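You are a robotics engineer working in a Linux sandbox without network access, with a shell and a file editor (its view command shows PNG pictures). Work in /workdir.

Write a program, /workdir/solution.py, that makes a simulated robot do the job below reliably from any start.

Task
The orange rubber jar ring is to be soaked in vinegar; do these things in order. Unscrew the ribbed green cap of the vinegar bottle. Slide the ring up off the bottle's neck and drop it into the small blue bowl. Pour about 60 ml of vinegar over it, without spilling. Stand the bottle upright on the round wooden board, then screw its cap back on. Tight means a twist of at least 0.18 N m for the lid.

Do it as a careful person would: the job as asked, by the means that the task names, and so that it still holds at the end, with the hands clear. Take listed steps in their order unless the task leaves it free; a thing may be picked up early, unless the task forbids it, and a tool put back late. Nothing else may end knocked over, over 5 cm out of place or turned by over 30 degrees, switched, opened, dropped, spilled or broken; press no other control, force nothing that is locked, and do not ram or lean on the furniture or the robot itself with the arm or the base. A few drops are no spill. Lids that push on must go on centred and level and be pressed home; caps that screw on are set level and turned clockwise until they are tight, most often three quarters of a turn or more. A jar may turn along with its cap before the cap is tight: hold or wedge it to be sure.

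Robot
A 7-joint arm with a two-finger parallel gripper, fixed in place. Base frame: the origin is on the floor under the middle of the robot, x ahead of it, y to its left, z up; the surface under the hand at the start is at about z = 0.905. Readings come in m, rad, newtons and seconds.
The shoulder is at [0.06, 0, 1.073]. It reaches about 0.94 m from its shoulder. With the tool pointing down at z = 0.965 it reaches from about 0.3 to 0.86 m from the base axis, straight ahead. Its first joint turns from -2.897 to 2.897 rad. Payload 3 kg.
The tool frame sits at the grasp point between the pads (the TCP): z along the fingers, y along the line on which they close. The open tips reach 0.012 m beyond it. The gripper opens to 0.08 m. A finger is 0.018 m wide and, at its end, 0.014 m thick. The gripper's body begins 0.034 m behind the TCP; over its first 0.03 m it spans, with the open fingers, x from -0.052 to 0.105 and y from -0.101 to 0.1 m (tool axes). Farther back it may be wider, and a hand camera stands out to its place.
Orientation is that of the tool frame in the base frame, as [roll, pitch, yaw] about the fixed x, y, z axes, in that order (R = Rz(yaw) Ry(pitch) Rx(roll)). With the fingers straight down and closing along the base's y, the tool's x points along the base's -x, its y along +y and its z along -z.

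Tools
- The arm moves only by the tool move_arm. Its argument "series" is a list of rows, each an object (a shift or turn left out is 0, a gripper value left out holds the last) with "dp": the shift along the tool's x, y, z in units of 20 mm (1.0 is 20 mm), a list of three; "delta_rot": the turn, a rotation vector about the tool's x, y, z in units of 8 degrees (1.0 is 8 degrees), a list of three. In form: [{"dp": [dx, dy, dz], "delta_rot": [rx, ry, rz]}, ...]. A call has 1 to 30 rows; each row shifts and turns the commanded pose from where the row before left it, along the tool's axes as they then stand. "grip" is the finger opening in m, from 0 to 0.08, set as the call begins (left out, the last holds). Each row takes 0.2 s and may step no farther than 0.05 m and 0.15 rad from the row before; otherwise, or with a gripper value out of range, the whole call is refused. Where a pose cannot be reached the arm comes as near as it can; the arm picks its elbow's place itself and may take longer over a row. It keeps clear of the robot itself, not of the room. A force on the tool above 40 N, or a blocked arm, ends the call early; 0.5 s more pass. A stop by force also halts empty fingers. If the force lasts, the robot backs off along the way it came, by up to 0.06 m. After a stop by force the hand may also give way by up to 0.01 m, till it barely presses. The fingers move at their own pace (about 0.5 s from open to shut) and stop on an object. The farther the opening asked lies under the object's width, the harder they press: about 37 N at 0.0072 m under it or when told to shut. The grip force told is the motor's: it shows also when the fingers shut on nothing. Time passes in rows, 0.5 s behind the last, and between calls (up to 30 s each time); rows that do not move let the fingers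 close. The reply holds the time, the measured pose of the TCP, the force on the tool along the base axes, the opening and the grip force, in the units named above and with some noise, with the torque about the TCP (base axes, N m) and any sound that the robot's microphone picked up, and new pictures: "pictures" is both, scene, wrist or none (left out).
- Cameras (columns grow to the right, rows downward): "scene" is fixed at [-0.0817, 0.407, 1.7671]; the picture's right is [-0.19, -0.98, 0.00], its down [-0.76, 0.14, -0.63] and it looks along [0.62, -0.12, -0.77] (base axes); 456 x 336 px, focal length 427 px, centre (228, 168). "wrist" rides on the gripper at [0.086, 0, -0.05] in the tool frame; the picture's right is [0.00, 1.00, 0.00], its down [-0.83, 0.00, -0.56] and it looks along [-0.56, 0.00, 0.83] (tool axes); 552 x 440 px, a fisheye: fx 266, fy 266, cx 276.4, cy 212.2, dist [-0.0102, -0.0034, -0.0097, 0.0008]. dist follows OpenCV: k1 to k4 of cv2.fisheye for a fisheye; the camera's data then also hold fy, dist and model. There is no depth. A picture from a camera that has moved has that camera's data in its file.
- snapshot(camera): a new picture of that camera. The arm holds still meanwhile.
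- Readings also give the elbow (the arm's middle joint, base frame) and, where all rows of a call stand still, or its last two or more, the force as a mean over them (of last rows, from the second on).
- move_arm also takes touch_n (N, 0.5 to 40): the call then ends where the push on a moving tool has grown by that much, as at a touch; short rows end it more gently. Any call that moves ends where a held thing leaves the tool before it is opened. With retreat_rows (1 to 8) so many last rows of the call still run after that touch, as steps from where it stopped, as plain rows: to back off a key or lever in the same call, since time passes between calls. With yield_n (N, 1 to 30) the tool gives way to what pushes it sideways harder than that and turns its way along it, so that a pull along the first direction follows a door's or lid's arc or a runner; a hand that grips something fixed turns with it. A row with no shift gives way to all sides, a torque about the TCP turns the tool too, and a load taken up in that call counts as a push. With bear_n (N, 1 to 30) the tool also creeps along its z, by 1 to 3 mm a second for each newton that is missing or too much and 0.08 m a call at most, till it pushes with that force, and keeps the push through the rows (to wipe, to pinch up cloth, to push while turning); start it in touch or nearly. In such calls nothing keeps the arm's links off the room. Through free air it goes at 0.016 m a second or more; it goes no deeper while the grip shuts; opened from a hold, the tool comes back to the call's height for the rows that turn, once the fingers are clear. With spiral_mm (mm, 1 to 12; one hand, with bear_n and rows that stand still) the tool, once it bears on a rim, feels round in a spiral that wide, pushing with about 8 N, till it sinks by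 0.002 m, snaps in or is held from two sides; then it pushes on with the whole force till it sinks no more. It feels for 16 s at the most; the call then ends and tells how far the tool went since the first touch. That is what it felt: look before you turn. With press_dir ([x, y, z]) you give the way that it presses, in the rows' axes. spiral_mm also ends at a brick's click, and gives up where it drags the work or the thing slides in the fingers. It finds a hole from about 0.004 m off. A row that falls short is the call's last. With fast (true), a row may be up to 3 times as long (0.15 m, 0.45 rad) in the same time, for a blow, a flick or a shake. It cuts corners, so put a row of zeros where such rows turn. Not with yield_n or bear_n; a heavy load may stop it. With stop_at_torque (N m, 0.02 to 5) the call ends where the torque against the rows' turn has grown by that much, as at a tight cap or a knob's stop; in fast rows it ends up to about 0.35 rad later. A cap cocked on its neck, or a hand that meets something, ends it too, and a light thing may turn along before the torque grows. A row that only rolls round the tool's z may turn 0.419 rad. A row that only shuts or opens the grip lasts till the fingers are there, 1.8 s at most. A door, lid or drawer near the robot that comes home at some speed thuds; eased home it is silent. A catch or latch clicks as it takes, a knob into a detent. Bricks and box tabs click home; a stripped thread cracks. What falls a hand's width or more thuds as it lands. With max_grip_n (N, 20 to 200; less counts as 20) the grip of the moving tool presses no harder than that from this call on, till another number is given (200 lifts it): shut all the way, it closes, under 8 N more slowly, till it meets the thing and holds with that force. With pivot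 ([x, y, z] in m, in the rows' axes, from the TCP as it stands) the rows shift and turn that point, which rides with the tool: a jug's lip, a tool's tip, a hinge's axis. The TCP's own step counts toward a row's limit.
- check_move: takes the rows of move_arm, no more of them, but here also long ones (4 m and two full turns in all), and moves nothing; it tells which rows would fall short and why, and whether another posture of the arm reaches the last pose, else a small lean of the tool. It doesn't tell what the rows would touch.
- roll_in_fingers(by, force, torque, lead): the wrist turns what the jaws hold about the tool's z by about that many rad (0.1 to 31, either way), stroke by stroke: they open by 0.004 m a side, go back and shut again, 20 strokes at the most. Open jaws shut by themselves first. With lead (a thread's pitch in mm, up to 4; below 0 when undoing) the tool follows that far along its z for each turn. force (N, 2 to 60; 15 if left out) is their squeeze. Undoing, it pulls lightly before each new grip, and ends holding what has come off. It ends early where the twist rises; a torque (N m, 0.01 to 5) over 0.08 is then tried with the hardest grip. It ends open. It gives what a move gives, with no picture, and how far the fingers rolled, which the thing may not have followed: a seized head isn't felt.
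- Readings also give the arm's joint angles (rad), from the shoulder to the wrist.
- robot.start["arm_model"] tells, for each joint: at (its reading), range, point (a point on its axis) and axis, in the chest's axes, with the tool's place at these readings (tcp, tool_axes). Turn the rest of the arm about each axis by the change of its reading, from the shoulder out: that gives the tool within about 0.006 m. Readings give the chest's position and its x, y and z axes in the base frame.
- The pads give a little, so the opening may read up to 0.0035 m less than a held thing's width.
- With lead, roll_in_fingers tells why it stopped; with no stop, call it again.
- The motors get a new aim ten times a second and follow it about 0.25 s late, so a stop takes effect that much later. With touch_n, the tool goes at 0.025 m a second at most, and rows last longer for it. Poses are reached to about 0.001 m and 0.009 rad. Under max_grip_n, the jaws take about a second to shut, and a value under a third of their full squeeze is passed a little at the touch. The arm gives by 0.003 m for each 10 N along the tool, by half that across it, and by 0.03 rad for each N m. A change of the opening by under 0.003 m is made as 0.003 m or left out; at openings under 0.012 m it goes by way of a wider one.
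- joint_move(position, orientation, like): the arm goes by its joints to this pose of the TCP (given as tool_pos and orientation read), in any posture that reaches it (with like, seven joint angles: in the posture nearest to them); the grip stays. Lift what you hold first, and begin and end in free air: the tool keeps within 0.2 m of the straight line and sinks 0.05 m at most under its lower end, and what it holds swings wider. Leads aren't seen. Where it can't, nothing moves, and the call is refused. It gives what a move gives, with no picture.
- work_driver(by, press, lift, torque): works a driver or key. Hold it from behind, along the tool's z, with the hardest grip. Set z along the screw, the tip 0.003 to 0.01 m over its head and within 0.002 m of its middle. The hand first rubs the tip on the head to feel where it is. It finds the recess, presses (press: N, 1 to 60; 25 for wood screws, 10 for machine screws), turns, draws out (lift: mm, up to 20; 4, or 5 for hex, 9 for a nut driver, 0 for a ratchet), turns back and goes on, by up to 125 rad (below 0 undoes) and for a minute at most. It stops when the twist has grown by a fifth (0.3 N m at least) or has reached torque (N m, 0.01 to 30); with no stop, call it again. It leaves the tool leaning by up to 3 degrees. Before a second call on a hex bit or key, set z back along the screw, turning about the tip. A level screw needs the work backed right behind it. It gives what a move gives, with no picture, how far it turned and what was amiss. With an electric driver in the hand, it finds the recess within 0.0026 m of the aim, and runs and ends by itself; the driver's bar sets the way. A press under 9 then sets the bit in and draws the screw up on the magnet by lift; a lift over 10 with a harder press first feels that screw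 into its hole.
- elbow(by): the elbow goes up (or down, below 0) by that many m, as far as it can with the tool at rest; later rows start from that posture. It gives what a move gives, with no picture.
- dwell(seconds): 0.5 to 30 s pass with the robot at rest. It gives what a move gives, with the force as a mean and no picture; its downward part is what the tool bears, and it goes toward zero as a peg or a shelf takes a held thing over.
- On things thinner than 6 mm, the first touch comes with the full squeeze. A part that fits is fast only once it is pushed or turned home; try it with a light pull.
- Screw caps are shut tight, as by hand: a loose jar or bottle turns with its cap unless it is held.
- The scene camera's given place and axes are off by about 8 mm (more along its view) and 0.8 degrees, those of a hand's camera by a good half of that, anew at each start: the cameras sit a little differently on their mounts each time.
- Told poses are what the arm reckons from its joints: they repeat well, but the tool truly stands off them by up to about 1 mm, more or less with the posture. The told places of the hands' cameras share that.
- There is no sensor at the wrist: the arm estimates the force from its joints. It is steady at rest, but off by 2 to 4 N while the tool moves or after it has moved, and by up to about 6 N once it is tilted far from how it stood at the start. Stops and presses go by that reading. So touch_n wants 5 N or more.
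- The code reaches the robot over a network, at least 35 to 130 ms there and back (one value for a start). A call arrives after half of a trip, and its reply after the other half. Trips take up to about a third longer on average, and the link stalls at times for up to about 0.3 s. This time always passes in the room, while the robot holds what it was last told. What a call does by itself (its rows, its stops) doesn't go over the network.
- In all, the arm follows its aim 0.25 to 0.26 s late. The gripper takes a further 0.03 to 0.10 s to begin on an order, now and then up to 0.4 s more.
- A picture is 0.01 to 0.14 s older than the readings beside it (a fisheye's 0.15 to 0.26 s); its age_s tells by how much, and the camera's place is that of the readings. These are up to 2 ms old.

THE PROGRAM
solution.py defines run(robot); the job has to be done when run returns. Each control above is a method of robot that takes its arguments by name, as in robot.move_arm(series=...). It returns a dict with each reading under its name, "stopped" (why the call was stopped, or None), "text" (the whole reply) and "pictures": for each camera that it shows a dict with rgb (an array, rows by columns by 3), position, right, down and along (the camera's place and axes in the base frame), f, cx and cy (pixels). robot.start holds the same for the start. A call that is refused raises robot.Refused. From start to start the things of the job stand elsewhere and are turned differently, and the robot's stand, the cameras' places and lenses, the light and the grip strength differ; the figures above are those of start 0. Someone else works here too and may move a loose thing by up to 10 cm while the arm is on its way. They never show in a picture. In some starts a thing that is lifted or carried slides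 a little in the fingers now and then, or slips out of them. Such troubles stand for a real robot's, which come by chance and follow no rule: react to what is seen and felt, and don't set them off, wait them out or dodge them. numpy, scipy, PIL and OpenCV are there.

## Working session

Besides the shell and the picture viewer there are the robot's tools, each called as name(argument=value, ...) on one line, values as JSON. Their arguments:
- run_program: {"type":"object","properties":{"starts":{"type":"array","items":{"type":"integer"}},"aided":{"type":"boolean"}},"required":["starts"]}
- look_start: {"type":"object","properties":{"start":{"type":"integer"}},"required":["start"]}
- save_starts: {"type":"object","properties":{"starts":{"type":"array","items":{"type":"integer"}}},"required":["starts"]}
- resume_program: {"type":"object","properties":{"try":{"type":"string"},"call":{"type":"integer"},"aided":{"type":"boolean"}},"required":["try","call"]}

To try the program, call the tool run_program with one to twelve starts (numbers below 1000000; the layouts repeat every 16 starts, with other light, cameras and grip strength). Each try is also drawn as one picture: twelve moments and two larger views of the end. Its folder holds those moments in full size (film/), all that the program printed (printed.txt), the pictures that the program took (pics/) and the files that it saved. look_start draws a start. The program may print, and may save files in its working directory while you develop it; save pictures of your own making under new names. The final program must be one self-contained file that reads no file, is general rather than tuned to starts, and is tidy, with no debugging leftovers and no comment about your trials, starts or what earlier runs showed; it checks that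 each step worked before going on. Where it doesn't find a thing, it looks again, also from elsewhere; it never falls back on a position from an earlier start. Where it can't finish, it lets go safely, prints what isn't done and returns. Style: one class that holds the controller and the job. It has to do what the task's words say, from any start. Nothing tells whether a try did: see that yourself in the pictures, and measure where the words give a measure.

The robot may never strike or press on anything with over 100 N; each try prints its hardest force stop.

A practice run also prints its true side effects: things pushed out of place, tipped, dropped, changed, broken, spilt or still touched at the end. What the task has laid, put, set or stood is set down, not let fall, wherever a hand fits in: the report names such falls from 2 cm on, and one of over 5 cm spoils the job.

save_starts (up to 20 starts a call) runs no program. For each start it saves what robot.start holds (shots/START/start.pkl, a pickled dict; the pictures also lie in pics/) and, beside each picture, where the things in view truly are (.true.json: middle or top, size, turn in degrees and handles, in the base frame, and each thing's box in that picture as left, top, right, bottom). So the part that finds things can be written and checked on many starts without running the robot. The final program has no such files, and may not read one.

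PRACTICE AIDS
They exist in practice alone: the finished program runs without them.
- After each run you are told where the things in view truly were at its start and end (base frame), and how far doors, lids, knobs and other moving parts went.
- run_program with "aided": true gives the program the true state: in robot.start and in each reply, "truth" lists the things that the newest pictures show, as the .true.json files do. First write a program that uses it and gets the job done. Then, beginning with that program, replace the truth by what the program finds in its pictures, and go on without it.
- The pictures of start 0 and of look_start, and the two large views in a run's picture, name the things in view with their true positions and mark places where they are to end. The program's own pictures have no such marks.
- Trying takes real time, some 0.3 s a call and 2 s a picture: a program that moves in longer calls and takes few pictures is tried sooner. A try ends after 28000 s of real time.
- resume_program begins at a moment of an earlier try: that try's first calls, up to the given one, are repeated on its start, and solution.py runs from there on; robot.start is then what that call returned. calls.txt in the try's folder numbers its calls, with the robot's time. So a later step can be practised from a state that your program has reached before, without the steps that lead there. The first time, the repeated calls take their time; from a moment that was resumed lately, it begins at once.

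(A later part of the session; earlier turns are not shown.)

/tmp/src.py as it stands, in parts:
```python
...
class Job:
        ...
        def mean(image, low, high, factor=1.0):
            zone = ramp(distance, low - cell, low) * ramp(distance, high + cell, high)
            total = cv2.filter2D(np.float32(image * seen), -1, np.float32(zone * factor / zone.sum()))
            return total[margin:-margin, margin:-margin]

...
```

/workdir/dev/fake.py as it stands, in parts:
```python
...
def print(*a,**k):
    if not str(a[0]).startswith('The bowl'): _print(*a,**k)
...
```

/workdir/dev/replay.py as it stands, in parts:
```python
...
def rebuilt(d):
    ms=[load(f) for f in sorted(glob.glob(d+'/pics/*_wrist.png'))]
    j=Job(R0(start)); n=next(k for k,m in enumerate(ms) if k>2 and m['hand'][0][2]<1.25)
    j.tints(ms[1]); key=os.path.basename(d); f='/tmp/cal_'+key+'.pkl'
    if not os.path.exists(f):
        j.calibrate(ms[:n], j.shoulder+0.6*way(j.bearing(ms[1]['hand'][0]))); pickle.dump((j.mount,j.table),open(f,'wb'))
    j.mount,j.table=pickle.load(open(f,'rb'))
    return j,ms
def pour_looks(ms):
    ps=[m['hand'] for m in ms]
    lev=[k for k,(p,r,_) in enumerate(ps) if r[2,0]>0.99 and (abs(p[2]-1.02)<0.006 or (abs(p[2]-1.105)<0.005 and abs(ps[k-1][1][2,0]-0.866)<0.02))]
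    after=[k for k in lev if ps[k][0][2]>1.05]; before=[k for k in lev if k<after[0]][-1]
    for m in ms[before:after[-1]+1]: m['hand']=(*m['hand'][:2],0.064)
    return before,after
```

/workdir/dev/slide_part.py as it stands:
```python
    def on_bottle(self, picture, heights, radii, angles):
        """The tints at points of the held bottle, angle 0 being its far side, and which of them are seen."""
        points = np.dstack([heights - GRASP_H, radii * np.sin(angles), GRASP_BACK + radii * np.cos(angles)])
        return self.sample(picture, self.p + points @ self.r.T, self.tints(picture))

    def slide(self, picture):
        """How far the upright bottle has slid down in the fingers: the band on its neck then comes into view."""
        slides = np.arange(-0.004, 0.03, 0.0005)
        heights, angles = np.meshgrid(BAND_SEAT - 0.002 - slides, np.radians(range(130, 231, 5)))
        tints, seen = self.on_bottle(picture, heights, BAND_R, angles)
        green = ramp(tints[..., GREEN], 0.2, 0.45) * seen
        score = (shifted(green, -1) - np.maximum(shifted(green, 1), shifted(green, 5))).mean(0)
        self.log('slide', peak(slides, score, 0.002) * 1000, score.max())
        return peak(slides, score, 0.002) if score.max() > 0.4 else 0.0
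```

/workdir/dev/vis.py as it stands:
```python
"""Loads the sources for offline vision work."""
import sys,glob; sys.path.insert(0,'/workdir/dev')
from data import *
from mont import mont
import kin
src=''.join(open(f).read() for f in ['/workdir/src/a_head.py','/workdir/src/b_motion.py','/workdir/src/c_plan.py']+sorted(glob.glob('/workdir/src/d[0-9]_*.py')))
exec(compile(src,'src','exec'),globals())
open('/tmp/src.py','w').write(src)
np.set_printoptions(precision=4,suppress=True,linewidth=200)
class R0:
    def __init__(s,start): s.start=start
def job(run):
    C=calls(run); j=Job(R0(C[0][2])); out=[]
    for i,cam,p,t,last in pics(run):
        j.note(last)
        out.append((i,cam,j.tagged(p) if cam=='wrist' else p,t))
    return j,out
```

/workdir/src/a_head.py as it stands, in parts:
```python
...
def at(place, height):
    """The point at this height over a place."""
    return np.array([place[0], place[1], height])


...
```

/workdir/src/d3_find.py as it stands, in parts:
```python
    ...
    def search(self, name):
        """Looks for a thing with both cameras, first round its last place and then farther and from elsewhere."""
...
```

```bash
cd /workdir/runs; grep -vE "sight bottle|aimed bottle|spot " 049_start330/printed.txt | cut -c1-210 | head -90
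```

```text
[0] 0.0s >> survey [ 0.49 -0.18  0.05  1.66  0.01  1.67  0.54] | p [0.4744 0.2519 1.3112] F [0.0, 0.0, 0.0] w 0.0801 0.1 
[18] 28.9s >> unscrew [ 0.64 -0.03  0.01  1.64  0.49  1.72 -1.92] | p [0.4053 0.3893 1.2649] F [-0.3, 2.3, 0.9] w 0.0801 0.1 
[18] 28.9s >> take_cap [ 0.64 -0.03  0.01  1.64  0.49  1.72 -1.92] bottle | p [0.4053 0.3893 1.2649] F [-0.3, 2.3, 0.9] w 0.0801 0.1 
   lean [45.  0. 80.]
[39] 59.4s twist 26.667 rise -2.5 0.189 [-1.7599  0.3784] | p [0.5823 0.6405 1.1401] F [-1.8, 1.1, 27.9] w 0.0306 36.8 
[42] 62.5s twist 53.333 rise -2.3 -0.019 [-1.2599  0.3784] | p [0.5828 0.6405 1.1403] F [-3.0, 1.2, 32.8] w 0.0306 36.5 
[43] 64.1s twist 80.0 rise -1.6 0.205 [ 0.8401 -0.4216] | p [0.5849 0.6397 1.141 ] F [-5.8, 4.4, 35.3] w 0.0306 36.8 
[62] 84.5s twist 106.667 rise -1.6 0.041 [-0.728   0.0451] | p [0.5814 0.64   1.1429] F [-0.8, 1.4, 32.8] w 0.0306 37.4 
[63] 86.1s twist 133.333 rise -1.5 0.01 [-0.328  -0.6549] | p [0.5818 0.6393 1.143 ] F [-0.2, 3.6, 35.0] w 0.0306 37.2 
[64] 87.7s twist 160.0 rise -1.6 0.072 [ 0.272  -0.7549] | p [0.5824 0.6392 1.1429] F [-3.9, 4.0, 37.3] w 0.0306 37.0 
[83] 106.8s twist 186.667 rise -1.6 0.003 [-0.5839  0.0126] | p [0.5819 0.6398 1.1433] F [-0.6, 1.6, 33.3] w 0.0306 37.2 
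[84] 108.4s twist 213.333 rise -1.7 -0.032 [-0.3839 -0.1874] | p [0.5821 0.6396 1.1432] F [-1.6, 1.9, 33.9] w 0.0306 36.5 
[85] 110.0s twist 240.0 rise -2.7 0.29 [-0.3839 -0.4874] | p [0.5821 0.6393 1.1422] F [-2.2, 4.1, 34.9] w 0.0309 37.1 
[103] 128.4s twist 266.667 rise -2.5 0.061 [-0.6759  0.0633] | p [0.5813 0.64   1.1434] F [-2.5, 1.6, 30.9] w 0.0309 36.6 
[104] 130.0s twist 293.333 rise -2.4 -0.053 [-0.7759 -0.3367] | p [0.5812 0.6396 1.1435] F [-0.8, 2.4, 34.1] w 0.0309 36.6 
   [105] move_arm stopped in row 5: the force on the tool passed its limit at 41 N (the readings are from after the stop); the commanded pose is now the measured one
[105] 131.8s !!RAISED unscrew RuntimeError('the arm was stopped: stopped in row 5: the force on the tool passed its limit at 41 N (the readings are from after the stop); the commanded pose is now the measured o
Trouble: the arm was stopped: stopped in row 5: the force on the tool passed its limit at 41 N (the readings are from after the stop); the commanded pose is now the measured one.
[105] 131.8s >> recover [ 0.04  1.05  1.31  1.31 -0.84  0.68 -3.37] | p [0.5825 0.6401 1.1434] F [-1.4, 0.7, -0.7] w 0.0309 37.0 
[112] 139.5s >> unscrew [-0.1   0.96  1.42  1.4  -0.78  0.75 -3.37] | p [0.5756 0.6015 1.2036] F [0.1, 1.3, -2.4] w 0.0795 0.1 
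[112] 139.5s >> take_cap [-0.1   0.96  1.42  1.4  -0.78  0.75 -3.37] bottle | p [0.5756 0.6015 1.2036] F [0.1, 1.3, -2.4] w 0.0795 0.1 
   lean [45.  0. 80.]
[132] 160.4s twist 26.667 rise -0.3 -0.283 [-1.0443  0.2496] | p [0.5815 0.6404 1.1419] F [-0.6, 0.3, 32.4] w 0.0309 36.9 
[133] 162.1s twist 53.333 rise -0.4 -0.191 [-0.8443  0.3496] | p [0.5817 0.6405 1.1418] F [-0.9, 2.6, 33.5] w 0.0309 37.4 
   [134] move_arm stopped in row 5: the force on the tool passed its limit at 41 N (the readings are from after the stop); the commanded pose is now the measured one
[134] 163.9s !!RAISED unscrew RuntimeError('the arm was stopped: stopped in row 5: the force on the tool passed its limit at 41 N (the readings are from after the stop); the commanded pose is now the measured o
Trouble: the arm was stopped: stopped in row 5: the force on the tool passed its limit at 41 N (the readings are from after the stop); the commanded pose is now the measured one.
[134] 163.9s >> recover [ 0.04  1.04  1.3   1.32 -0.85  0.67 -3.35] | p [0.5826 0.64   1.1415] F [-1.9, 1.8, 1.5] w 0.0309 37.6 
[141] 171.5s >> unscrew [-0.1   0.95  1.41  1.41 -0.79  0.73 -3.35] | p [0.5754 0.6009 1.2017] F [0.1, 2.9, -1.9] w 0.0795 0.0 
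[141] 171.5s >> take_cap [-0.1   0.95  1.41  1.41 -0.79  0.73 -3.35] bottle | p [0.5754 0.6009 1.2017] F [0.1, 2.9, -1.9] w 0.0795 0.0 
   lean [45.  0. 80.]
[159] 190.7s twist 26.667 rise 0.1 -0.134 [-0.7951  0.6537] | p [0.5818 0.6405 1.1414] F [-1.5, 0.7, 31.7] w 0.0309 36.8 
[160] 192.2s twist 53.333 rise 0.0 -0.058 [-0.5951  0.6537] | p [0.582  0.6405 1.1413] F [-2.1, 3.6, 33.8] w 0.0309 37.0 
[161] 193.9s twist 80.0 rise 0.1 0.147 [ 0.1049 -0.1463] | p [0.5827 0.6397 1.1414] F [-3.2, 5.0, 36.5] w 0.0309 37.0 
[181] 214.1s twist 106.667 rise -0.1 -0.147 [-0.6094  0.1996] | p [0.5815 0.6397 1.1435] F [0.4, 3.5, 31.2] w 0.0306 37.1 
[182] 215.6s twist 133.333 rise -0.2 -0.002 [-0.5094  0.0996] | p [0.5816 0.6396 1.1434] F [-0.8, 4.9, 33.8] w 0.0306 37.2 
   [183] move_arm stopped in row 5: the force on the tool passed its limit at 41 N (the readings are from after the stop); the commanded pose is now the measured one
[183] 217.4s !!RAISED unscrew RuntimeError('the arm was stopped: stopped in row 5: the force on the tool passed its limit at 41 N (the readings are from after the stop); the commanded pose is now the measured o
Trouble: the arm was stopped: stopped in row 5: the force on the tool passed its limit at 41 N (the readings are from after the stop); the commanded pose is now the measured one.
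[183] 217.4s >> recover [ 0.04  1.04  1.31  1.31 -0.84  0.68 -3.36] | p [0.582  0.6401 1.1434] F [-1.4, 1.8, 1.0] w 0.0306 37.2 
[190] 225.2s >> unscrew [-0.1   0.95  1.42  1.4  -0.78  0.74 -3.37] | p [0.5754 0.6002 1.2037] F [0.1, 2.0, -1.3] w 0.0795 0.1 
[190] 225.2s >> take_cap [-0.1   0.95  1.42  1.4  -0.78  0.74 -3.37] bottle | p [0.5754 0.6002 1.2037] F [0.1, 2.0, -1.3] w 0.0795 0.1 
   lean [45.  0. 80.]
[211] 246.7s twist 26.667 rise -0.2 -0.037 [-0.8967  0.3806] | p [0.5815 0.6402 1.1419] F [0.6, 1.3, 31.6] w 0.0306 37.0 
[212] 248.3s twist 53.333 rise -0.3 -0.026 [-0.7967  0.5806] | p [0.5816 0.6404 1.1418] F [-2.0, 1.5, 34.1] w 0.0306 37.3 
   [213] move_arm stopped in row 5: the force on the tool passed its limit at 41 N (the readings are from after the stop); the commanded pose is now the measured one
[213] 250.0s !!RAISED unscrew RuntimeError('the arm was stopped: stopped in row 5: the force on the tool passed its limit at 41 N (the readings are from after the stop); the commanded pose is now the measured o
Trouble: the arm was stopped: stopped in row 5: the force on the tool passed its limit at 41 N (the readings are from after the stop); the commanded pose is now the measured one.
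[213] 250.0s >> recover [ 0.04  1.03  1.29  1.32 -0.86  0.66 -3.31] | p [0.5828 0.6399 1.1418] F [-2.1, 2.7, 1.2] w 0.0306 37.4 
[220] 257.3s >> unscrew [-0.1   0.93  1.4   1.42 -0.8   0.72 -3.31] | p [0.5754 0.6009 1.2027] F [-0.1, 2.5, -1.7] w 0.0801 0.1 
[220] 257.3s >> take_cap [-0.1   0.93  1.4   1.42 -0.8   0.72 -3.31] bottle | p [0.5754 0.6009 1.2027] F [-0.1, 2.5, -1.7] w 0.0801 0.1 
   lean [45.  0. 80.]
[238] 276.6s twist 26.667 rise 0.0 -0.078 [-0.7135  0.4993] | p [0.5814 0.6399 1.1419] F [0.4, 1.3, 33.2] w 0.0306 37.0 
[239] 278.2s twist 53.333 rise -0.1 -0.059 [-0.6135  0.2993] | p [0.5815 0.6397 1.1418] F [-1.6, 4.7, 32.3] w 0.0306 37.1 
   [240] move_arm stopped in row 5: the force on the tool passed its limit at 41 N (the readings are from after the stop); the commanded pose is now the measured one
[240] 279.8s !!RAISED unscrew RuntimeError('the arm was stopped: stopped in row 5: the force on the tool passed its limit at 41 N (the readings are from after the stop); the commanded pose is now the measured o
Trouble: the arm was stopped: stopped in row 5: the force on the tool passed its limit at 41 N (the readings are from after the stop); the commanded pose is now the measured one.
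[240] 279.8s >> recover [ 0.04  1.03  1.29  1.32 -0.86  0.66 -3.32] | p [0.5838 0.6394 1.1423] F [-1.4, 1.6, 0.1] w 0.0306 37.6 
[247] 287.4s >> unscrew [-0.1   0.93  1.4   1.42 -0.8   0.72 -3.31] | p [0.5726 0.6015 1.202 ] F [-0.3, 2.7, -1.3] w 0.0801 0.2 
[247] 287.4s >> take_cap [-0.1   0.93  1.4   1.42 -0.8   0.72 -3.31] bottle | p [0.5726 0.6015 1.202 ] F [-0.3, 2.7, -1.3] w 0.0801 0.2 
   lean [45.  0. 80.]
[266] 307.6s twist 26.667 rise -0.1 -0.257 [-0.9974  0.848 ] | p [0.5809 0.6402 1.1411] F [-0.3, 2.5, 32.5] w 0.0306 37.1 
[267] 309.2s twist 53.333 rise -0.2 -0.224 [-0.6974  0.648 ] | p [0.5812 0.64   1.141 ] F [-3.2, 3.3, 34.3] w 0.0306 36.8 
   [268] move_arm stopped in row 5: the force on the tool passed its limit at 40 N (the readings are from after the stop); the commanded pose is now the measured one
[268] 310.6s !!RAISED unscrew RuntimeError('the arm was stopped: stopped in row 5: the force on the tool passed its limit at 40 N (the readings are from after the stop); the commanded pose is now the measured o
Trouble: the arm was stopped: stopped in row 5: the force on the tool passed its limit at 40 N (the readings are from after the stop); the commanded pose is now the measured one.
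[268] 310.6s >> let_go [ 0.06  0.96  1.21  1.36 -0.92  0.6  -3.11] | p [0.5823 0.6395 1.1412] F [-1.8, 1.8, -1.8] w 0.0306 37.8 
[268] 310.6s >> recover [ 0.06  0.96  1.21  1.36 -0.92  0.6  -3.11] | p [0.5823 0.6395 1.1412] F [-1.8, 1.8, -1.8] w 0.0306 37.8 
Not done: unscrew the cap; slide the ring off the neck and drop it into the bowl; pour 60 ml of vinegar over the ring; stand the bottle on the board; screw the cap back on; leave the capped bottle standing on t
cpu 12
```

```bash
cd /workdir/dev; cat > pours.sh <<'E'
cd /workdir/runs; for d in $1*; do f=$d/printed.txt; if grep -q "measured" $f; then echo -n "$d: "; grep -E " measured | tipped " $f | grep -v "commanded" | sed -E 's/ \| p.*//; s/^\[[0-9]+\] [0-9.]+s //; s/tint edge level tilt//' | awk '{if($1=="tipped") printf "(%.2f) ",$3; else {printf "["; for(i=3;i<=NF;i++) printf "%s ", ($i=="None"?"-":int($i+0.5)); printf "] "}}'; grep -E "holds about|Trouble" $f | tr '\n' ' '; echo; fi; done
E
sh pours.sh 049 | cut -c1-260
```

```text
049_start330: Trouble: the arm was stopped: stopped in row 5: the force on the tool passed its limit at 41 N (the readings are from after the stop); the commanded pose is now the measured one. Trouble: the arm was stopped: stopped in row 5: the force on the to
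049_start331: (80.09) [36 33 53 34 ] (80.89) [49 44 64 51 ] (81.29) [52 49 67 57 ] (81.41) [57 53 72 55 ] Trouble: the bottle is no longer where it was. Trouble: the bottle is no longer where it was. The bowl holds about 57 ml. 
049_start336: (78.31) [31 - 35 35 ] (79.63) [54 50 51 51 ] (79.69) [56 52 53 52 ] (80.09) [59 55 58 60 ] The bowl holds about 59 ml. 
049_start339: (85.42) [36 36 28 31 ] (85.82) [51 51 34 45 ] (86.10) [59 60 59 58 ] The bowl holds about 59 ml. 
049_start340: (80.60) [33 - 35 36 ] (81.41) [48 - 51 50 ] (81.81) [70 46 65 57 ] The bowl holds about 65 ml. 
049_start341: (82.78) [28 - 32 30 ] (83.70) [52 46 48 48 ] (83.98) [58 53 54 54 ] (84.10) [70 66 73 56 ] The bowl holds about 70 ml. 
049_start342: (82.44) [42 37 35 33 ] (82.89) [58 55 53 47 ] (83.07) [65 60 57 58 ] The bowl holds about 60 ml. 
049_start343: (82.49) [33 - 30 36 ] (83.30) [55 51 49 50 ] (83.53) [61 57 56 55 ] The bowl holds about 57 ml. 
```

```bash
cd /workdir; sed -n 52,84p src/b_motion.py; grep -n "HARD\|GENTLE\|STIFFNESS\|LEANS\|THREAD_RISE" src/a_head.py; grep -E "nudged|tipped|measured" runs/049_start341/printed.txt runs/049_start340/printed.txt | cut -d/ -f2- | cut -c10-170; grep -n -B3 -A3 "Trouble" runs/049_start331/printed.txt | cut -c1-170
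```

```text
        self.reply = reply
        self.p = np.array(reply['tool_pos'])
        self.r = Rotation.from_euler('xyz', reply['orientation']).as_matrix()
        self.q = np.array(reply['joint angles'])
        self.width = reply['grip_width']
        return reply

    def check_stop(self, stop):
        """Raises where a move was cut short or has lost what the hand held."""
        name = self.held
        lost = name and ('left the tool' in stop or self.width < LEAST_WIDTH[name])
        if lost:
            self.held = None
            self.mark(name, self.p)
            self.fallen.add(name)
        if lost or stop:
            raise RuntimeError(f'the {name} left the fingers' if lost else f'the arm was stopped: {stop}')

    def follow(self, poses, **options):
        """Runs the tool through these poses, a row for each, and tells whether it got to the last one."""
        for first in range(0, len(poses), 30):
            rows = []
            for p, r in poses[first:first + 30]:
                rows.append({'dp': (self.aim[1].T @ (p - self.aim[0]) / 0.02).tolist(),
                             'delta_rot': (unturn(self.aim[1].T @ r) / (8 * DEG)).tolist()})
                self.aim = (p, r)
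            reply = self.note(self.robot.move_arm(series=rows, **options))
            stop = reply['stopped'] or ('out of reach' if 'out of reach' in reply['text'] else '')
            if 'as much as was asked' in stop:
                self.aim = (self.p, self.aim[1])
                return False
            self.check_stop(stop)
        return True
59:THREAD_RISE = 0.003     # how far the cap rises on its thread
60:HARD, GENTLE = 33.5, 12.0   # presses on the cap in N; the hard one keeps the bottle's foot from turning
61:STIFFNESS = 4500.0      # N per m, no less than the arm's
62:LEANS = ((0, 0, 200), (10, 180, 140), (18, 180, 130), (18, 180, 100), (30, 0, 100), (38, 0, 100), (38, 0, 80),
341/printed.txt:[170] 242.9s nudged 82.905 -6.0 76.478 | p [0.6881 0.1111 1.0296] F [-1.4, -4.8, -7.0] w 0.064 35.1 
341/printed.txt:[171] 243.7s nudged 82.905 0.1 82.895 | p [0.6882 0.1107 1.0303] F [-1.4, -5.2, -7.3] w 0.064 34.9 
341/printed.txt:[172] 253.2s tipped 82.905 82.781 | p [0.6882 0.1107 1.0304] F [-1.3, -5.3, -7.0] w 0.064 34.6 
341/printed.txt:[177] 260.1s measured 82.781 tint edge level tilt 28.237 None 31.895 30.495 | p [0.6778 0.0044 1.1051] F [-1.7, -4.2, -8.0] w 0.064 34.8 
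341/printed.txt:[181] 265.3s nudged 83.613 -6.0 77.395 | p [0.6886 0.1116 1.0301] F [-1.2, -4.8, -6.5] w 0.0636 32.8 
341/printed.txt:[182] 266.1s nudged 83.613 0.1 83.411 | p [0.6888 0.1115 1.0303] F [-2.2, -4.3, -6.8] w 0.0636 32.9 
341/printed.txt:[183] 266.8s nudged 83.613 0.25 83.697 | p [0.6889 0.1117 1.0306] F [-2.0, -4.0, -5.8] w 0.0636 32.8 
341/printed.txt:[184] 276.4s tipped 83.613 83.697 | p [0.689  0.1115 1.0306] F [-1.9, -4.1, -6.0] w 0.0636 33.4 
341/printed.txt:[189] 283.2s measured 83.697 tint edge level tilt 51.702 46.403 48.384 47.914 | p [0.6783 0.0051 1.1048] F [-1.6, -5.0, -6.5] w 0.0636 33.5 
341/printed.txt:[193] 288.1s nudged 84.013 -6.0 77.624 | p [0.6883 0.1117 1.03  ] F [-1.2, -4.9, -6.6] w 0.0636 33.2 
341/printed.txt:[194] 288.9s nudged 84.013 0.1 84.099 | p [0.6886 0.1118 1.0304] F [-1.0, -4.8, -6.3] w 0.0636 33.1 
341/printed.txt:[195] 298.4s tipped 84.013 83.984 | p [0.6886 0.1119 1.0303] F [-0.9, -4.8, -6.2] w 0.0636 33.2 
341/printed.txt:[200] 305.6s measured 83.984 tint edge level tilt 58.277 53.062 53.894 54.18 | p [0.6788 0.005  1.1047] F [-1.2, -4.5, -6.1] w 0.0636 32.8 
341/printed.txt:[204] 310.6s nudged 84.231 -6.0 77.796 | p [0.689  0.1116 1.0297] F [-1.2, -3.9, -6.2] w 0.0636 32.9 
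341/printed.txt:[205] 311.4s nudged 84.231 0.1 84.099 | p [0.6892 0.1117 1.0296] F [-2.5, -4.6, -5.7] w 0.0636 32.7 
341/printed.txt:[206] 321.0s tipped 84.231 84.099 | p [0.6891 0.1118 1.0297] F [-2.4, -4.7, -5.6] w 0.0636 33.0 
341/printed.txt:[211] 328.5s measured 84.099 tint edge level tilt 70.343 66.445 73.215 56.499 | p [0.6783 0.0046 1.1056] F [-1.9, -5.0, -6.3] w 0.0636 33.0 
340/printed.txt:[149] 219.4s nudged 80.455 -6.0 73.9 | p [0.4053 0.5309 1.0307] F [-1.6, -0.3, -9.0] w 0.0651 32.7 
340/printed.txt:[150] 220.2s nudged 80.455 0.1 80.317 | p [0.4054 0.5311 1.0307] F [-1.9, -0.5, -8.6] w 0.0651 32.5 
340/printed.txt:[151] 229.8s tipped 80.455 80.603 | p [0.4055 0.5312 1.0302] F [-1.6, -1.3, -8.2] w 0.0651 32.9 
340/printed.txt:[156] 236.8s measured 80.603 tint edge level tilt 32.751 None 35.228 35.765 | p [0.4357 0.4276 1.1057] F [-1.8, -1.3, -9.9] w 0.0651 32.9 
340/printed.txt:[160] 241.6s nudged 81.327 -6.0 74.874 | p [0.4068 0.5303 1.0302] F [-3.4, -0.7, -6.1] w 0.0644 31.7 
340/printed.txt:[161] 242.4s nudged 81.327 0.1 81.52 | p [0.4067 0.5305 1.0302] F [-0.2, -0.3, -8.3] w 0.0644 31.6 
340/printed.txt:[162] 252.0s tipped 81.327 81.406 | p [0.4067 0.5306 1.0302] F [0.0, -0.6, -8.0] w 0.0644 31.3 
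340/printed.txt:[167] 259.0s measured 81.406 tint edge level tilt 48.343 None 51.45 49.892 | p [0.4367 0.4282 1.1059] F [-2.6, -1.7, -6.2] w 0.0633 27.9 
340/printed.txt:[171] 263.8s nudged 81.701 -6.0 75.619 | p [0.4057 0.5306 1.0305] F [-1.4, -1.1, -5.7] w 0.0633 28.4 
340/printed.txt:[172] 264.6s nudged 81.701 0.1 81.52 | p [0.4065 0.5306 1.0299] F [-1.0, -1.7, -6.9] w 0.0633 28.3 
340/printed.txt:[173] 265.4s nudged 81.701 0.25 81.807 | p [0.4062 0.5309 1.0308] F [-1.3, -1.3, -6.1] w 0.0633 28.1 
340/printed.txt:[174] 275.0s tipped 81.701 81.807 | p [0.4062 0.5309 1.0304] F [-0.8, -1.3, -6.2] w 0.0633 28.0 
340/printed.txt:[179] 282.0s measured 81.807 tint edge level tilt 69.775 46.042 65.403 57.232 | p [0.4361 0.428  1.1058] F [-1.7, -1.7, -8.1] w 0.0633 27.7 
13-   [25] spot bottle w n1 reach 0.015 score 0.99 err None [0.466  0.2465 0.9057]
14-   [25] spot bottle w n1 reach 0.130 score 0.99 err None [0.466  0.2465 0.9057]
15-[25] 46.9s !!RAISED take_cap RuntimeError('the bottle is no longer where it was') | p [0.4574 0.2474 1.1977] F [1.7, -0.1, -0.6] w 0.0799 0.0 
16:Trouble: the bottle is no longer where it was.
17-[25] 46.9s >> recover [ 0.37 -0.3   0.16  2.06  0.05  1.37  0.92] | p [0.4574 0.2474 1.1977] F [1.7, -0.1, -0.6] w 0.0799 0.0 
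18-[31] 52.2s >> unscrew [ 0.36 -0.28  0.16  1.88  0.04  1.54  0.92] | p [0.4576 0.2472 1.263 ] F [0.6, 0.4, -1.8] w 0.0799 0.1 
19-[31] 52.2s >> take_cap [ 0.36 -0.28  0.16  1.88  0.04  1.54  0.92] bottle | p [0.4576 0.2472 1.263 ] F [0.6, 0.4, -1.8] w 0.0799 0.1 
--
23-   [38] spot bottle w n1 reach 0.015 score 1.00 err None [0.4621 0.2421 0.9057]
24-   [38] spot bottle w n1 reach 0.130 score 1.00 err None [0.4621 0.2421 0.9057]
25-[38] 67.8s !!RAISED take_cap RuntimeError('the bottle is no longer where it was') | p [0.4569 0.2486 1.198 ] F [1.3, 1.6, 0.6] w 0.0799 0.1 
26:Trouble: the bottle is no longer where it was.
27-[38] 67.8s >> recover [ 0.23 -0.31  0.28  2.06  0.09  1.38  1.41] | p [0.4569 0.2486 1.198 ] F [1.3, 1.6, 0.6] w 0.0799 0.1 
28-[44] 73.1s >> unscrew [ 0.22 -0.29  0.28  1.87  0.08  1.54  1.41] | p [0.4573 0.2482 1.2636] F [0.7, 3.3, -0.8] w 0.0799 0.1 
29-[44] 73.1s >> take_cap [ 0.22 -0.29  0.28  1.87  0.08  1.54  1.41] bottle | p [0.4573 0.2482 1.2636] F [0.7, 3.3, -0.8] w 0.0799 0.1 
```

```bash
cd /workdir/runs; python3 - <<'E'
import re,glob,numpy as np
rows=[]
for f in sorted(glob.glob('04[2-9]_*/printed.txt')):
    Fs=[]
    for l in open(f):
        m=re.search(r'twist ([\d.]+) rise.*F \[([^\]]*)\]',l)
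        if m:
            F=np.array(eval(m[2])); 
            if F[2]>22: Fs.append(np.linalg.norm(F))
    if Fs: print(f[:12], len(Fs), 'min %.0f mean %.1f max %.1f'%(min(Fs),np.mean(Fs),max(Fs)), open(f).read().count('passed its limit at'))
E
```

```text
044_start115 19 min 28 mean 31.4 max 36.8 0
044_start116 21 min 27 mean 32.0 max 35.1 0
044_start119 22 min 27 mean 32.9 max 36.0 0
044_start122 24 min 28 mean 33.2 max 36.8 0
044_start123 13 min 30 mean 32.5 max 35.1 0
044_start124 13 min 29 mean 32.4 max 35.5 0
044_start125 13 min 31 mean 32.9 max 35.9 0
044_start126 13 min 30 mean 33.1 max 35.2 0
048_start314 14 min 29 mean 32.6 max 37.1 0
048_start315 16 min 30 mean 32.4 max 35.1 0
048_start320 13 min 30 mean 32.7 max 36.4 0
049_start330 24 min 28 mean 33.5 max 37.7 18
049_start331 13 min 29 mean 32.5 max 34.6 0
049_start336 13 min 30 mean 32.3 max 34.0 0
049_start339 16 min 29 mean 31.8 max 37.4 0
049_start340 16 min 27 mean 32.0 max 34.3 0
049_start341 21 min 29 mean 32.5 max 35.2 0
049_start342 25 min 28 mean 32.0 max 37.4 0
049_start343 22 min 29 mean 32.5 max 35.7 0
```

```bash
cd /workdir/dev; cat > t_rounds.py <<'E'
from replay import *
rows=[]
for name in sys.argv[1:]:
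    d='/workdir/runs/'+name
    j,ms=rebuilt(d); before,after=pour_looks(ms)
    tiles=[]
    for k in after[-2:]:
        p,r,_=ms[k-1]['hand']; side=r[:,0]*[1,1,0]; side/=np.linalg.norm(side)
        x=20 if r[2,1]>0 else 372
        a=ms[k-1]['rgb'][170:330,20:180]; b=ms[k-1]['rgb'][170:330,372:532]
        j.place={'bowl':at(p+0.132*side+0.11*r[:,2],j.table)}
        left=np.dot(j.place['bowl']-np.array(ms[k-1]['position']),ms[k-1]['right'])<0
        tiles.append(cv2.resize(a if left else b,(440,440),interpolation=cv2.INTER_CUBIC))
    tiles+=[cv2.resize(ms[k]['rgb'][100:420,116:436],(440,440),interpolation=cv2.INTER_CUBIC) for k in after[-2:]]
    rows.append(np.hstack(tiles))
Image.fromarray(np.vstack(rows)).save('/tmp/m.png')
E
python3 t_rounds.py 049_start340 049_start341; sed -n 1,24p ../runs/049_start331/printed.txt | cut -c1-150; ls ../runs/049_start331/pics | grep wrist.png | head -14 | tr '\n' ' '
```

```text
[0] 0.0s >> survey [ 0.   -0.38  0.09  1.71  0.03  1.81  0.09] | p [0.4582 0.0499 1.3612] F [0.0, 0.0, 0.0] w 0.0799 0.0 
   [0] spot bottle SCENE n1 reach 0.600 score 1.01 err None [0.4581 0.2561 0.905 ]
   [0] spot bowl SCENE n1 reach 0.600 score 1.82 err None [0.5122 0.4247 0.905 ]
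   [0] spot board SCENE n1 reach 0.600 score 1.52 err None [0.6732 0.255  0.905 ]
   [18] spot bottle w n9 reach 0.550 score 1.24 err None [0.4578 0.2487 0.9057]
   [18] spot bowl w n9 reach 0.550 score 2.00 err None [0.5092 0.4191 0.9057]
   [18] spot board w n9 reach 0.550 score 1.74 err None [0.6704 0.2477 0.9057]
[18] 27.9s >> unscrew [ 0.36 -0.03  0.01  1.64  0.49  1.72 -1.91] | p [0.498  0.2798 1.2653] F [0.1, 2.3, 0.1] w 0.0799 0.1 
[18] 27.9s >> take_cap [ 0.36 -0.03  0.01  1.64  0.49  1.72 -1.91] bottle | p [0.498  0.2798 1.2653] F [0.1, 2.3, 0.1] w 0.0799 0.1 
   lean [  0.   0. 200.]
   [21] spot bottle w n1 reach 0.015 score 1.43 err None [0.4577 0.2475 0.9057]
   [23] spot bottle w n1 reach 0.015 score 1.24 err None [0.4594 0.2533 0.9057]
   [25] spot bottle w n1 reach 0.015 score 0.99 err None [0.466  0.2465 0.9057]
   [25] spot bottle w n1 reach 0.130 score 0.99 err None [0.466  0.2465 0.9057]
[25] 46.9s !!RAISED take_cap RuntimeError('the bottle is no longer where it was') | p [0.4574 0.2474 1.1977] F [1.7, -0.1, -0.6] w 0.0799 0.0 
Trouble: the bottle is no longer where it was.
[25] 46.9s >> recover [ 0.37 -0.3   0.16  2.06  0.05  1.37  0.92] | p [0.4574 0.2474 1.1977] F [1.7, -0.1, -0.6] w 0.0799 0.0 
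[31] 52.2s >> unscrew [ 0.36 -0.28  0.16  1.88  0.04  1.54  0.92] | p [0.4576 0.2472 1.263 ] F [0.6, 0.4, -1.8] w 0.0799 0.1 
[31] 52.2s >> take_cap [ 0.36 -0.28  0.16  1.88  0.04  1.54  0.92] bottle | p [0.4576 0.2472 1.263 ] F [0.6, 0.4, -1.8] w 0.0799 0.1 
   lean [  0.   0. 200.]
   [34] spot bottle w n1 reach 0.015 score 1.45 err None [0.4569 0.2486 0.9057]
   [36] spot bottle w n1 reach 0.015 score 1.06 err None [0.4616 0.2514 0.9057]
   [38] spot bottle w n1 reach 0.015 score 1.00 err None [0.4621 0.2421 0.9057]
   [38] spot bottle w n1 reach 0.130 score 1.00 err None [0.4621 0.2421 0.9057]
000_wrist.png 002_wrist.png 005_wrist.png 007_wrist.png 010_wrist.png 012_wrist.png 015_wrist.png 017_wrist.png 020_wrist.png 022_wrist.png 026_wrist.png 029_wrist.png 031_wrist.png 043_wrist.png 
```

View /tmp/m.png

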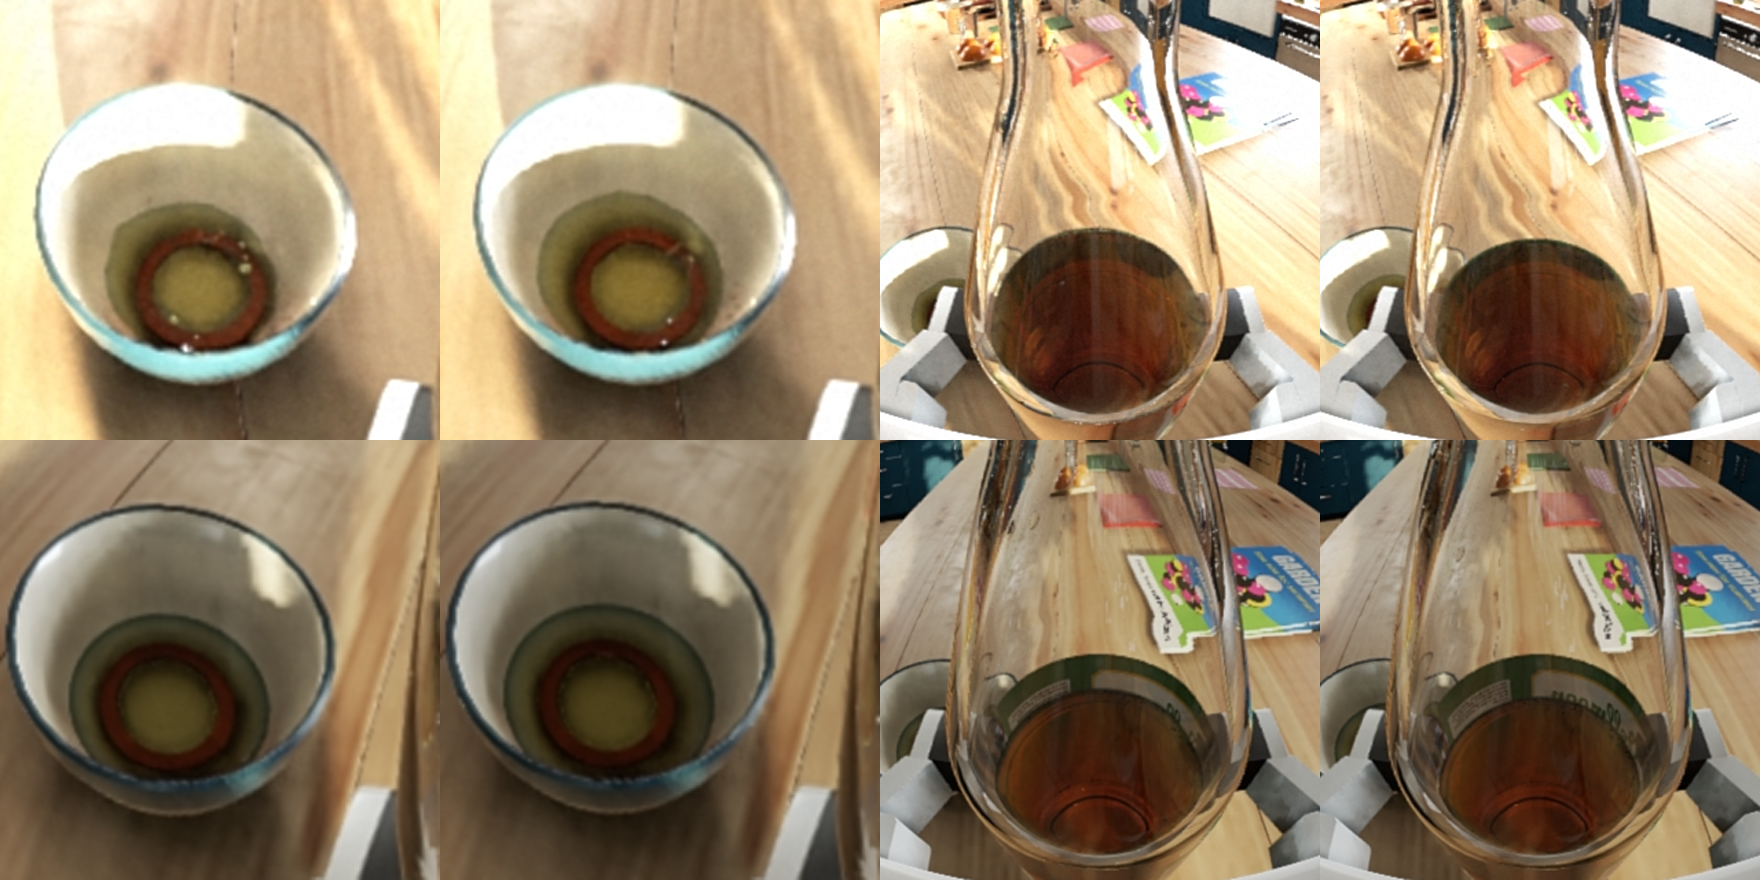

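```bash
cd /workdir/dev; python3 - <<'E'
from PIL import Image
import numpy as np
d='/workdir/runs/049_start331/pics/'
import glob
fs=sorted(glob.glob(d+'*_wrist.png'))[10:16]
print([f[-13:] for f in fs])
a=[np.array(Image.open(f).convert('RGB')) for f in fs]
Image.fromarray(np.vstack([np.hstack(a[:3]),np.hstack(a[3:6])])).save('/tmp/m.png')
E
sed -n '/def evidence/,/def fix_axis/p' ../solution.py | head -150
```

```text
['026_wrist.png', '029_wrist.png', '031_wrist.png', '043_wrist.png', '045_wrist.png', '048_wrist.png']
    def evidence(self, part, picture, middle, reach, cell):
        """Level maps round middle: how well a part fits at each place, and what share of it would be seen there."""
        radius = max(CIRCLES[part][2]) if part in CIRCLES else CAP_R
        margin = round((radius + 0.018) / cell)
        grid = level_grid(middle, (round(reach / cell) + margin) * cell, cell)
        tints, seen = self.sample(picture, grid, self.tints(picture))
        ray = grid - self.eye(picture)[0]
        seen &= np.hypot(ray[..., 0], ray[..., 1]) < -2.5 * ray[..., 2]
        offsets = level_grid(np.zeros(3), margin * cell, cell)
        distance = np.linalg.norm(offsets, axis=2) + 1e-9

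        def mean(image, low, high, factor=1.0):
            zone = ramp(distance, low - cell, low) * ramp(distance, high + cell, high)
            total = cv2.filter2D(np.float32(image * seen), -1, np.float32(zone * factor / zone.sum()))
            return total[margin:-margin, margin:-margin]

        if part == 'cap':
            green = cap_like(tints)
            return mean(green, 0, 0.013) - mean(green, 0.026, 0.032), mean(1.0, 0, 0.013)
        if part == 'band':
            maps = band_like(np.where(seen, tints[..., GREEN], np.nan), -ray, cell)
            return [each[margin:-margin, margin:-margin] for each in maps]
        channel, faint, edges = CIRCLES[part]
        slope = np.gradient(blur(tints[..., channel], 0.7), cell)
        size = np.sqrt(slope[0] ** 2 + slope[1] ** 2 + faint ** 2)
        fit = sum(sense * mean(slope[k] / size, r, r, offsets[..., k] / distance) for r, sense in edges.items()
                  for k in (0, 1)) / len(edges)
        if part == 'board':
            # Wood on wood: its edge may run either way in the light.
            slope, outward = (slope[0] + 1j * slope[1]) / size, (offsets[..., 0] + 1j * offsets[..., 1]) / distance
            fit = 0.3 * fit + 0.7 * sum(mean(take(slope ** 2), radius, radius, take(outward ** 2))
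                                        for take in (np.real, np.imag))
        return fit, mean(1.0, radius, radius)

    def outline(self, picture, place, radius, heights, reach):
        """Where near a place the outline of an upright green cylinder between these heights fits best."""
        facing = OUTWARD @ (self.eye(picture)[0] - place) > radius
        cell, slack = reach / 14, 0.001
        offsets = np.arange(-1.5 * reach - slack - 8 * cell, 1.5 * reach + slack + 8 * cell, cell)
        points = place + UP * np.where(facing, *heights)[:, None, None] + OUTWARD[:, None] * (radius + offsets)[:, None]
        colours, seen = self.sample(picture, points)
        edges = green_edge(colours, self.sample(picture, points, self.tints(picture))[0], cell) * seen
        shifts = level_grid(np.zeros(3), reach, cell).reshape(-1, 3)
        growths = np.linspace(-slack, slack, 2 * int(slack / cell) + 1)
        index = np.rint(((shifts @ OUTWARD.T)[:, None] + growths[:, None] - offsets[0]) / cell).astype(int)
        score = edges[np.arange(len(OUTWARD)), index].mean(2)
        weight = np.maximum(score - 0.9 * score.max(), 1e-12).sum(1)
        return place + weight @ shifts / weight.sum()

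    def parts(self, name):
        """The parts by which a thing is known, and their heights over its foot."""
        if name == 'bottle':
            return {part: {'cap': CAP_SEAT + 0.008, 'ring': RING_SEAT, 'band': BAND_SEAT}[part] for part in self.marks}
        return {name: {'bowl': BOWL_H, 'board': BOARD_H, 'cap': 0.008, 'ring': 0.003}[name]}

    def spot(self, name, pictures, middle, reach):
        """Where near middle a thing fits the pictures best, and how well: 1 is enough."""
        cell = 0.001 if reach < 0.2 else 0.002
        scores = []
        for part, height in self.parts(name).items():
            fit, seen = np.sum([self.evidence(part, picture, middle + UP * height, reach, cell)
                                for picture in pictures], axis=0)
            scores.append(fit / (seen + 0.25 * np.sqrt(len(pictures))) / ENOUGH[part])
        score, grid = np.mean(scores, axis=0), level_grid(middle, reach, cell)
        score *= np.linalg.norm((grid - self.shoulder)[..., :2], axis=2) > 0.2
        if name == 'board' and 'bowl' in self.place:
            score *= np.linalg.norm(grid - self.place['bowl'], axis=2) > 0.9 * (BOARD_R + BOWL_R)
        best = np.unravel_index(score.argmax(), score.shape)
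        weight = np.maximum(score - 0.85 * score[best], 1e-12) * (np.linalg.norm(grid - grid[best], axis=2) < 0.008)
        return np.tensordot(weight, grid, 2) / weight.sum(), score[best]

    def shows(self, part, picture, point):
        """How well a part shows at about this point: 1 is enough."""
        fit, seen = self.evidence(part, picture, point, 0.005, 0.001)
        return (fit / (seen + 0.25)).max() / ENOUGH[part]

    def mark(self, name, place):
        """Notes where a thing stands, on the table or on the board."""
        on_board = name != 'board' and 'board' in self.place and apart(place, self.place['board']) < BOARD_R
        self.place[name] = at(place, self.table + BOARD_H * on_board)

    def see(self, name, picture):
        """Finds a thing again in a picture, at or near its last place, and tells whether it showed."""
        for reach in (0.015, 0.13):
            place, score = self.spot(name, [picture], self.place[name], reach)
            if score >= 1 and apart(place, self.place[name]) < reach - 0.005:
                self.mark(name, place)
                return True
        return False

    def seems_moved(self, name):
        """Whether the scene camera shows a thing, even if half hidden, away from its place."""
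        expected = self.place[name] + self.scene_error
        place, score = self.spot(name, [self.robot.snapshot(camera='scene')['pictures']['scene']], expected, 0.13)
        return score >= 0.65 and apart(place, expected) > 0.02

    def sight(self, name, picture):
        """Where the axis of the cap, or of the bare neck, stands by its outline."""
        if name == 'cap':
            radius, heights = CAP_R, (0.0, CAP_H)
        elif 'cap' in self.marks:
            radius, heights = CAP_R, (BAND_SEAT - 0.0015, CAP_SEAT + CAP_H - 0.0015)
        else:
            radius, heights = BAND_R, (BAND_SEAT - 0.002, BAND_SEAT + 0.0015)
        place = self.place[name]
        for reach in (0.008, 0.003):
            place = self.outline(picture, place, radius, heights, reach)
        return place

    def fix_axis(self, name, pictures):
```

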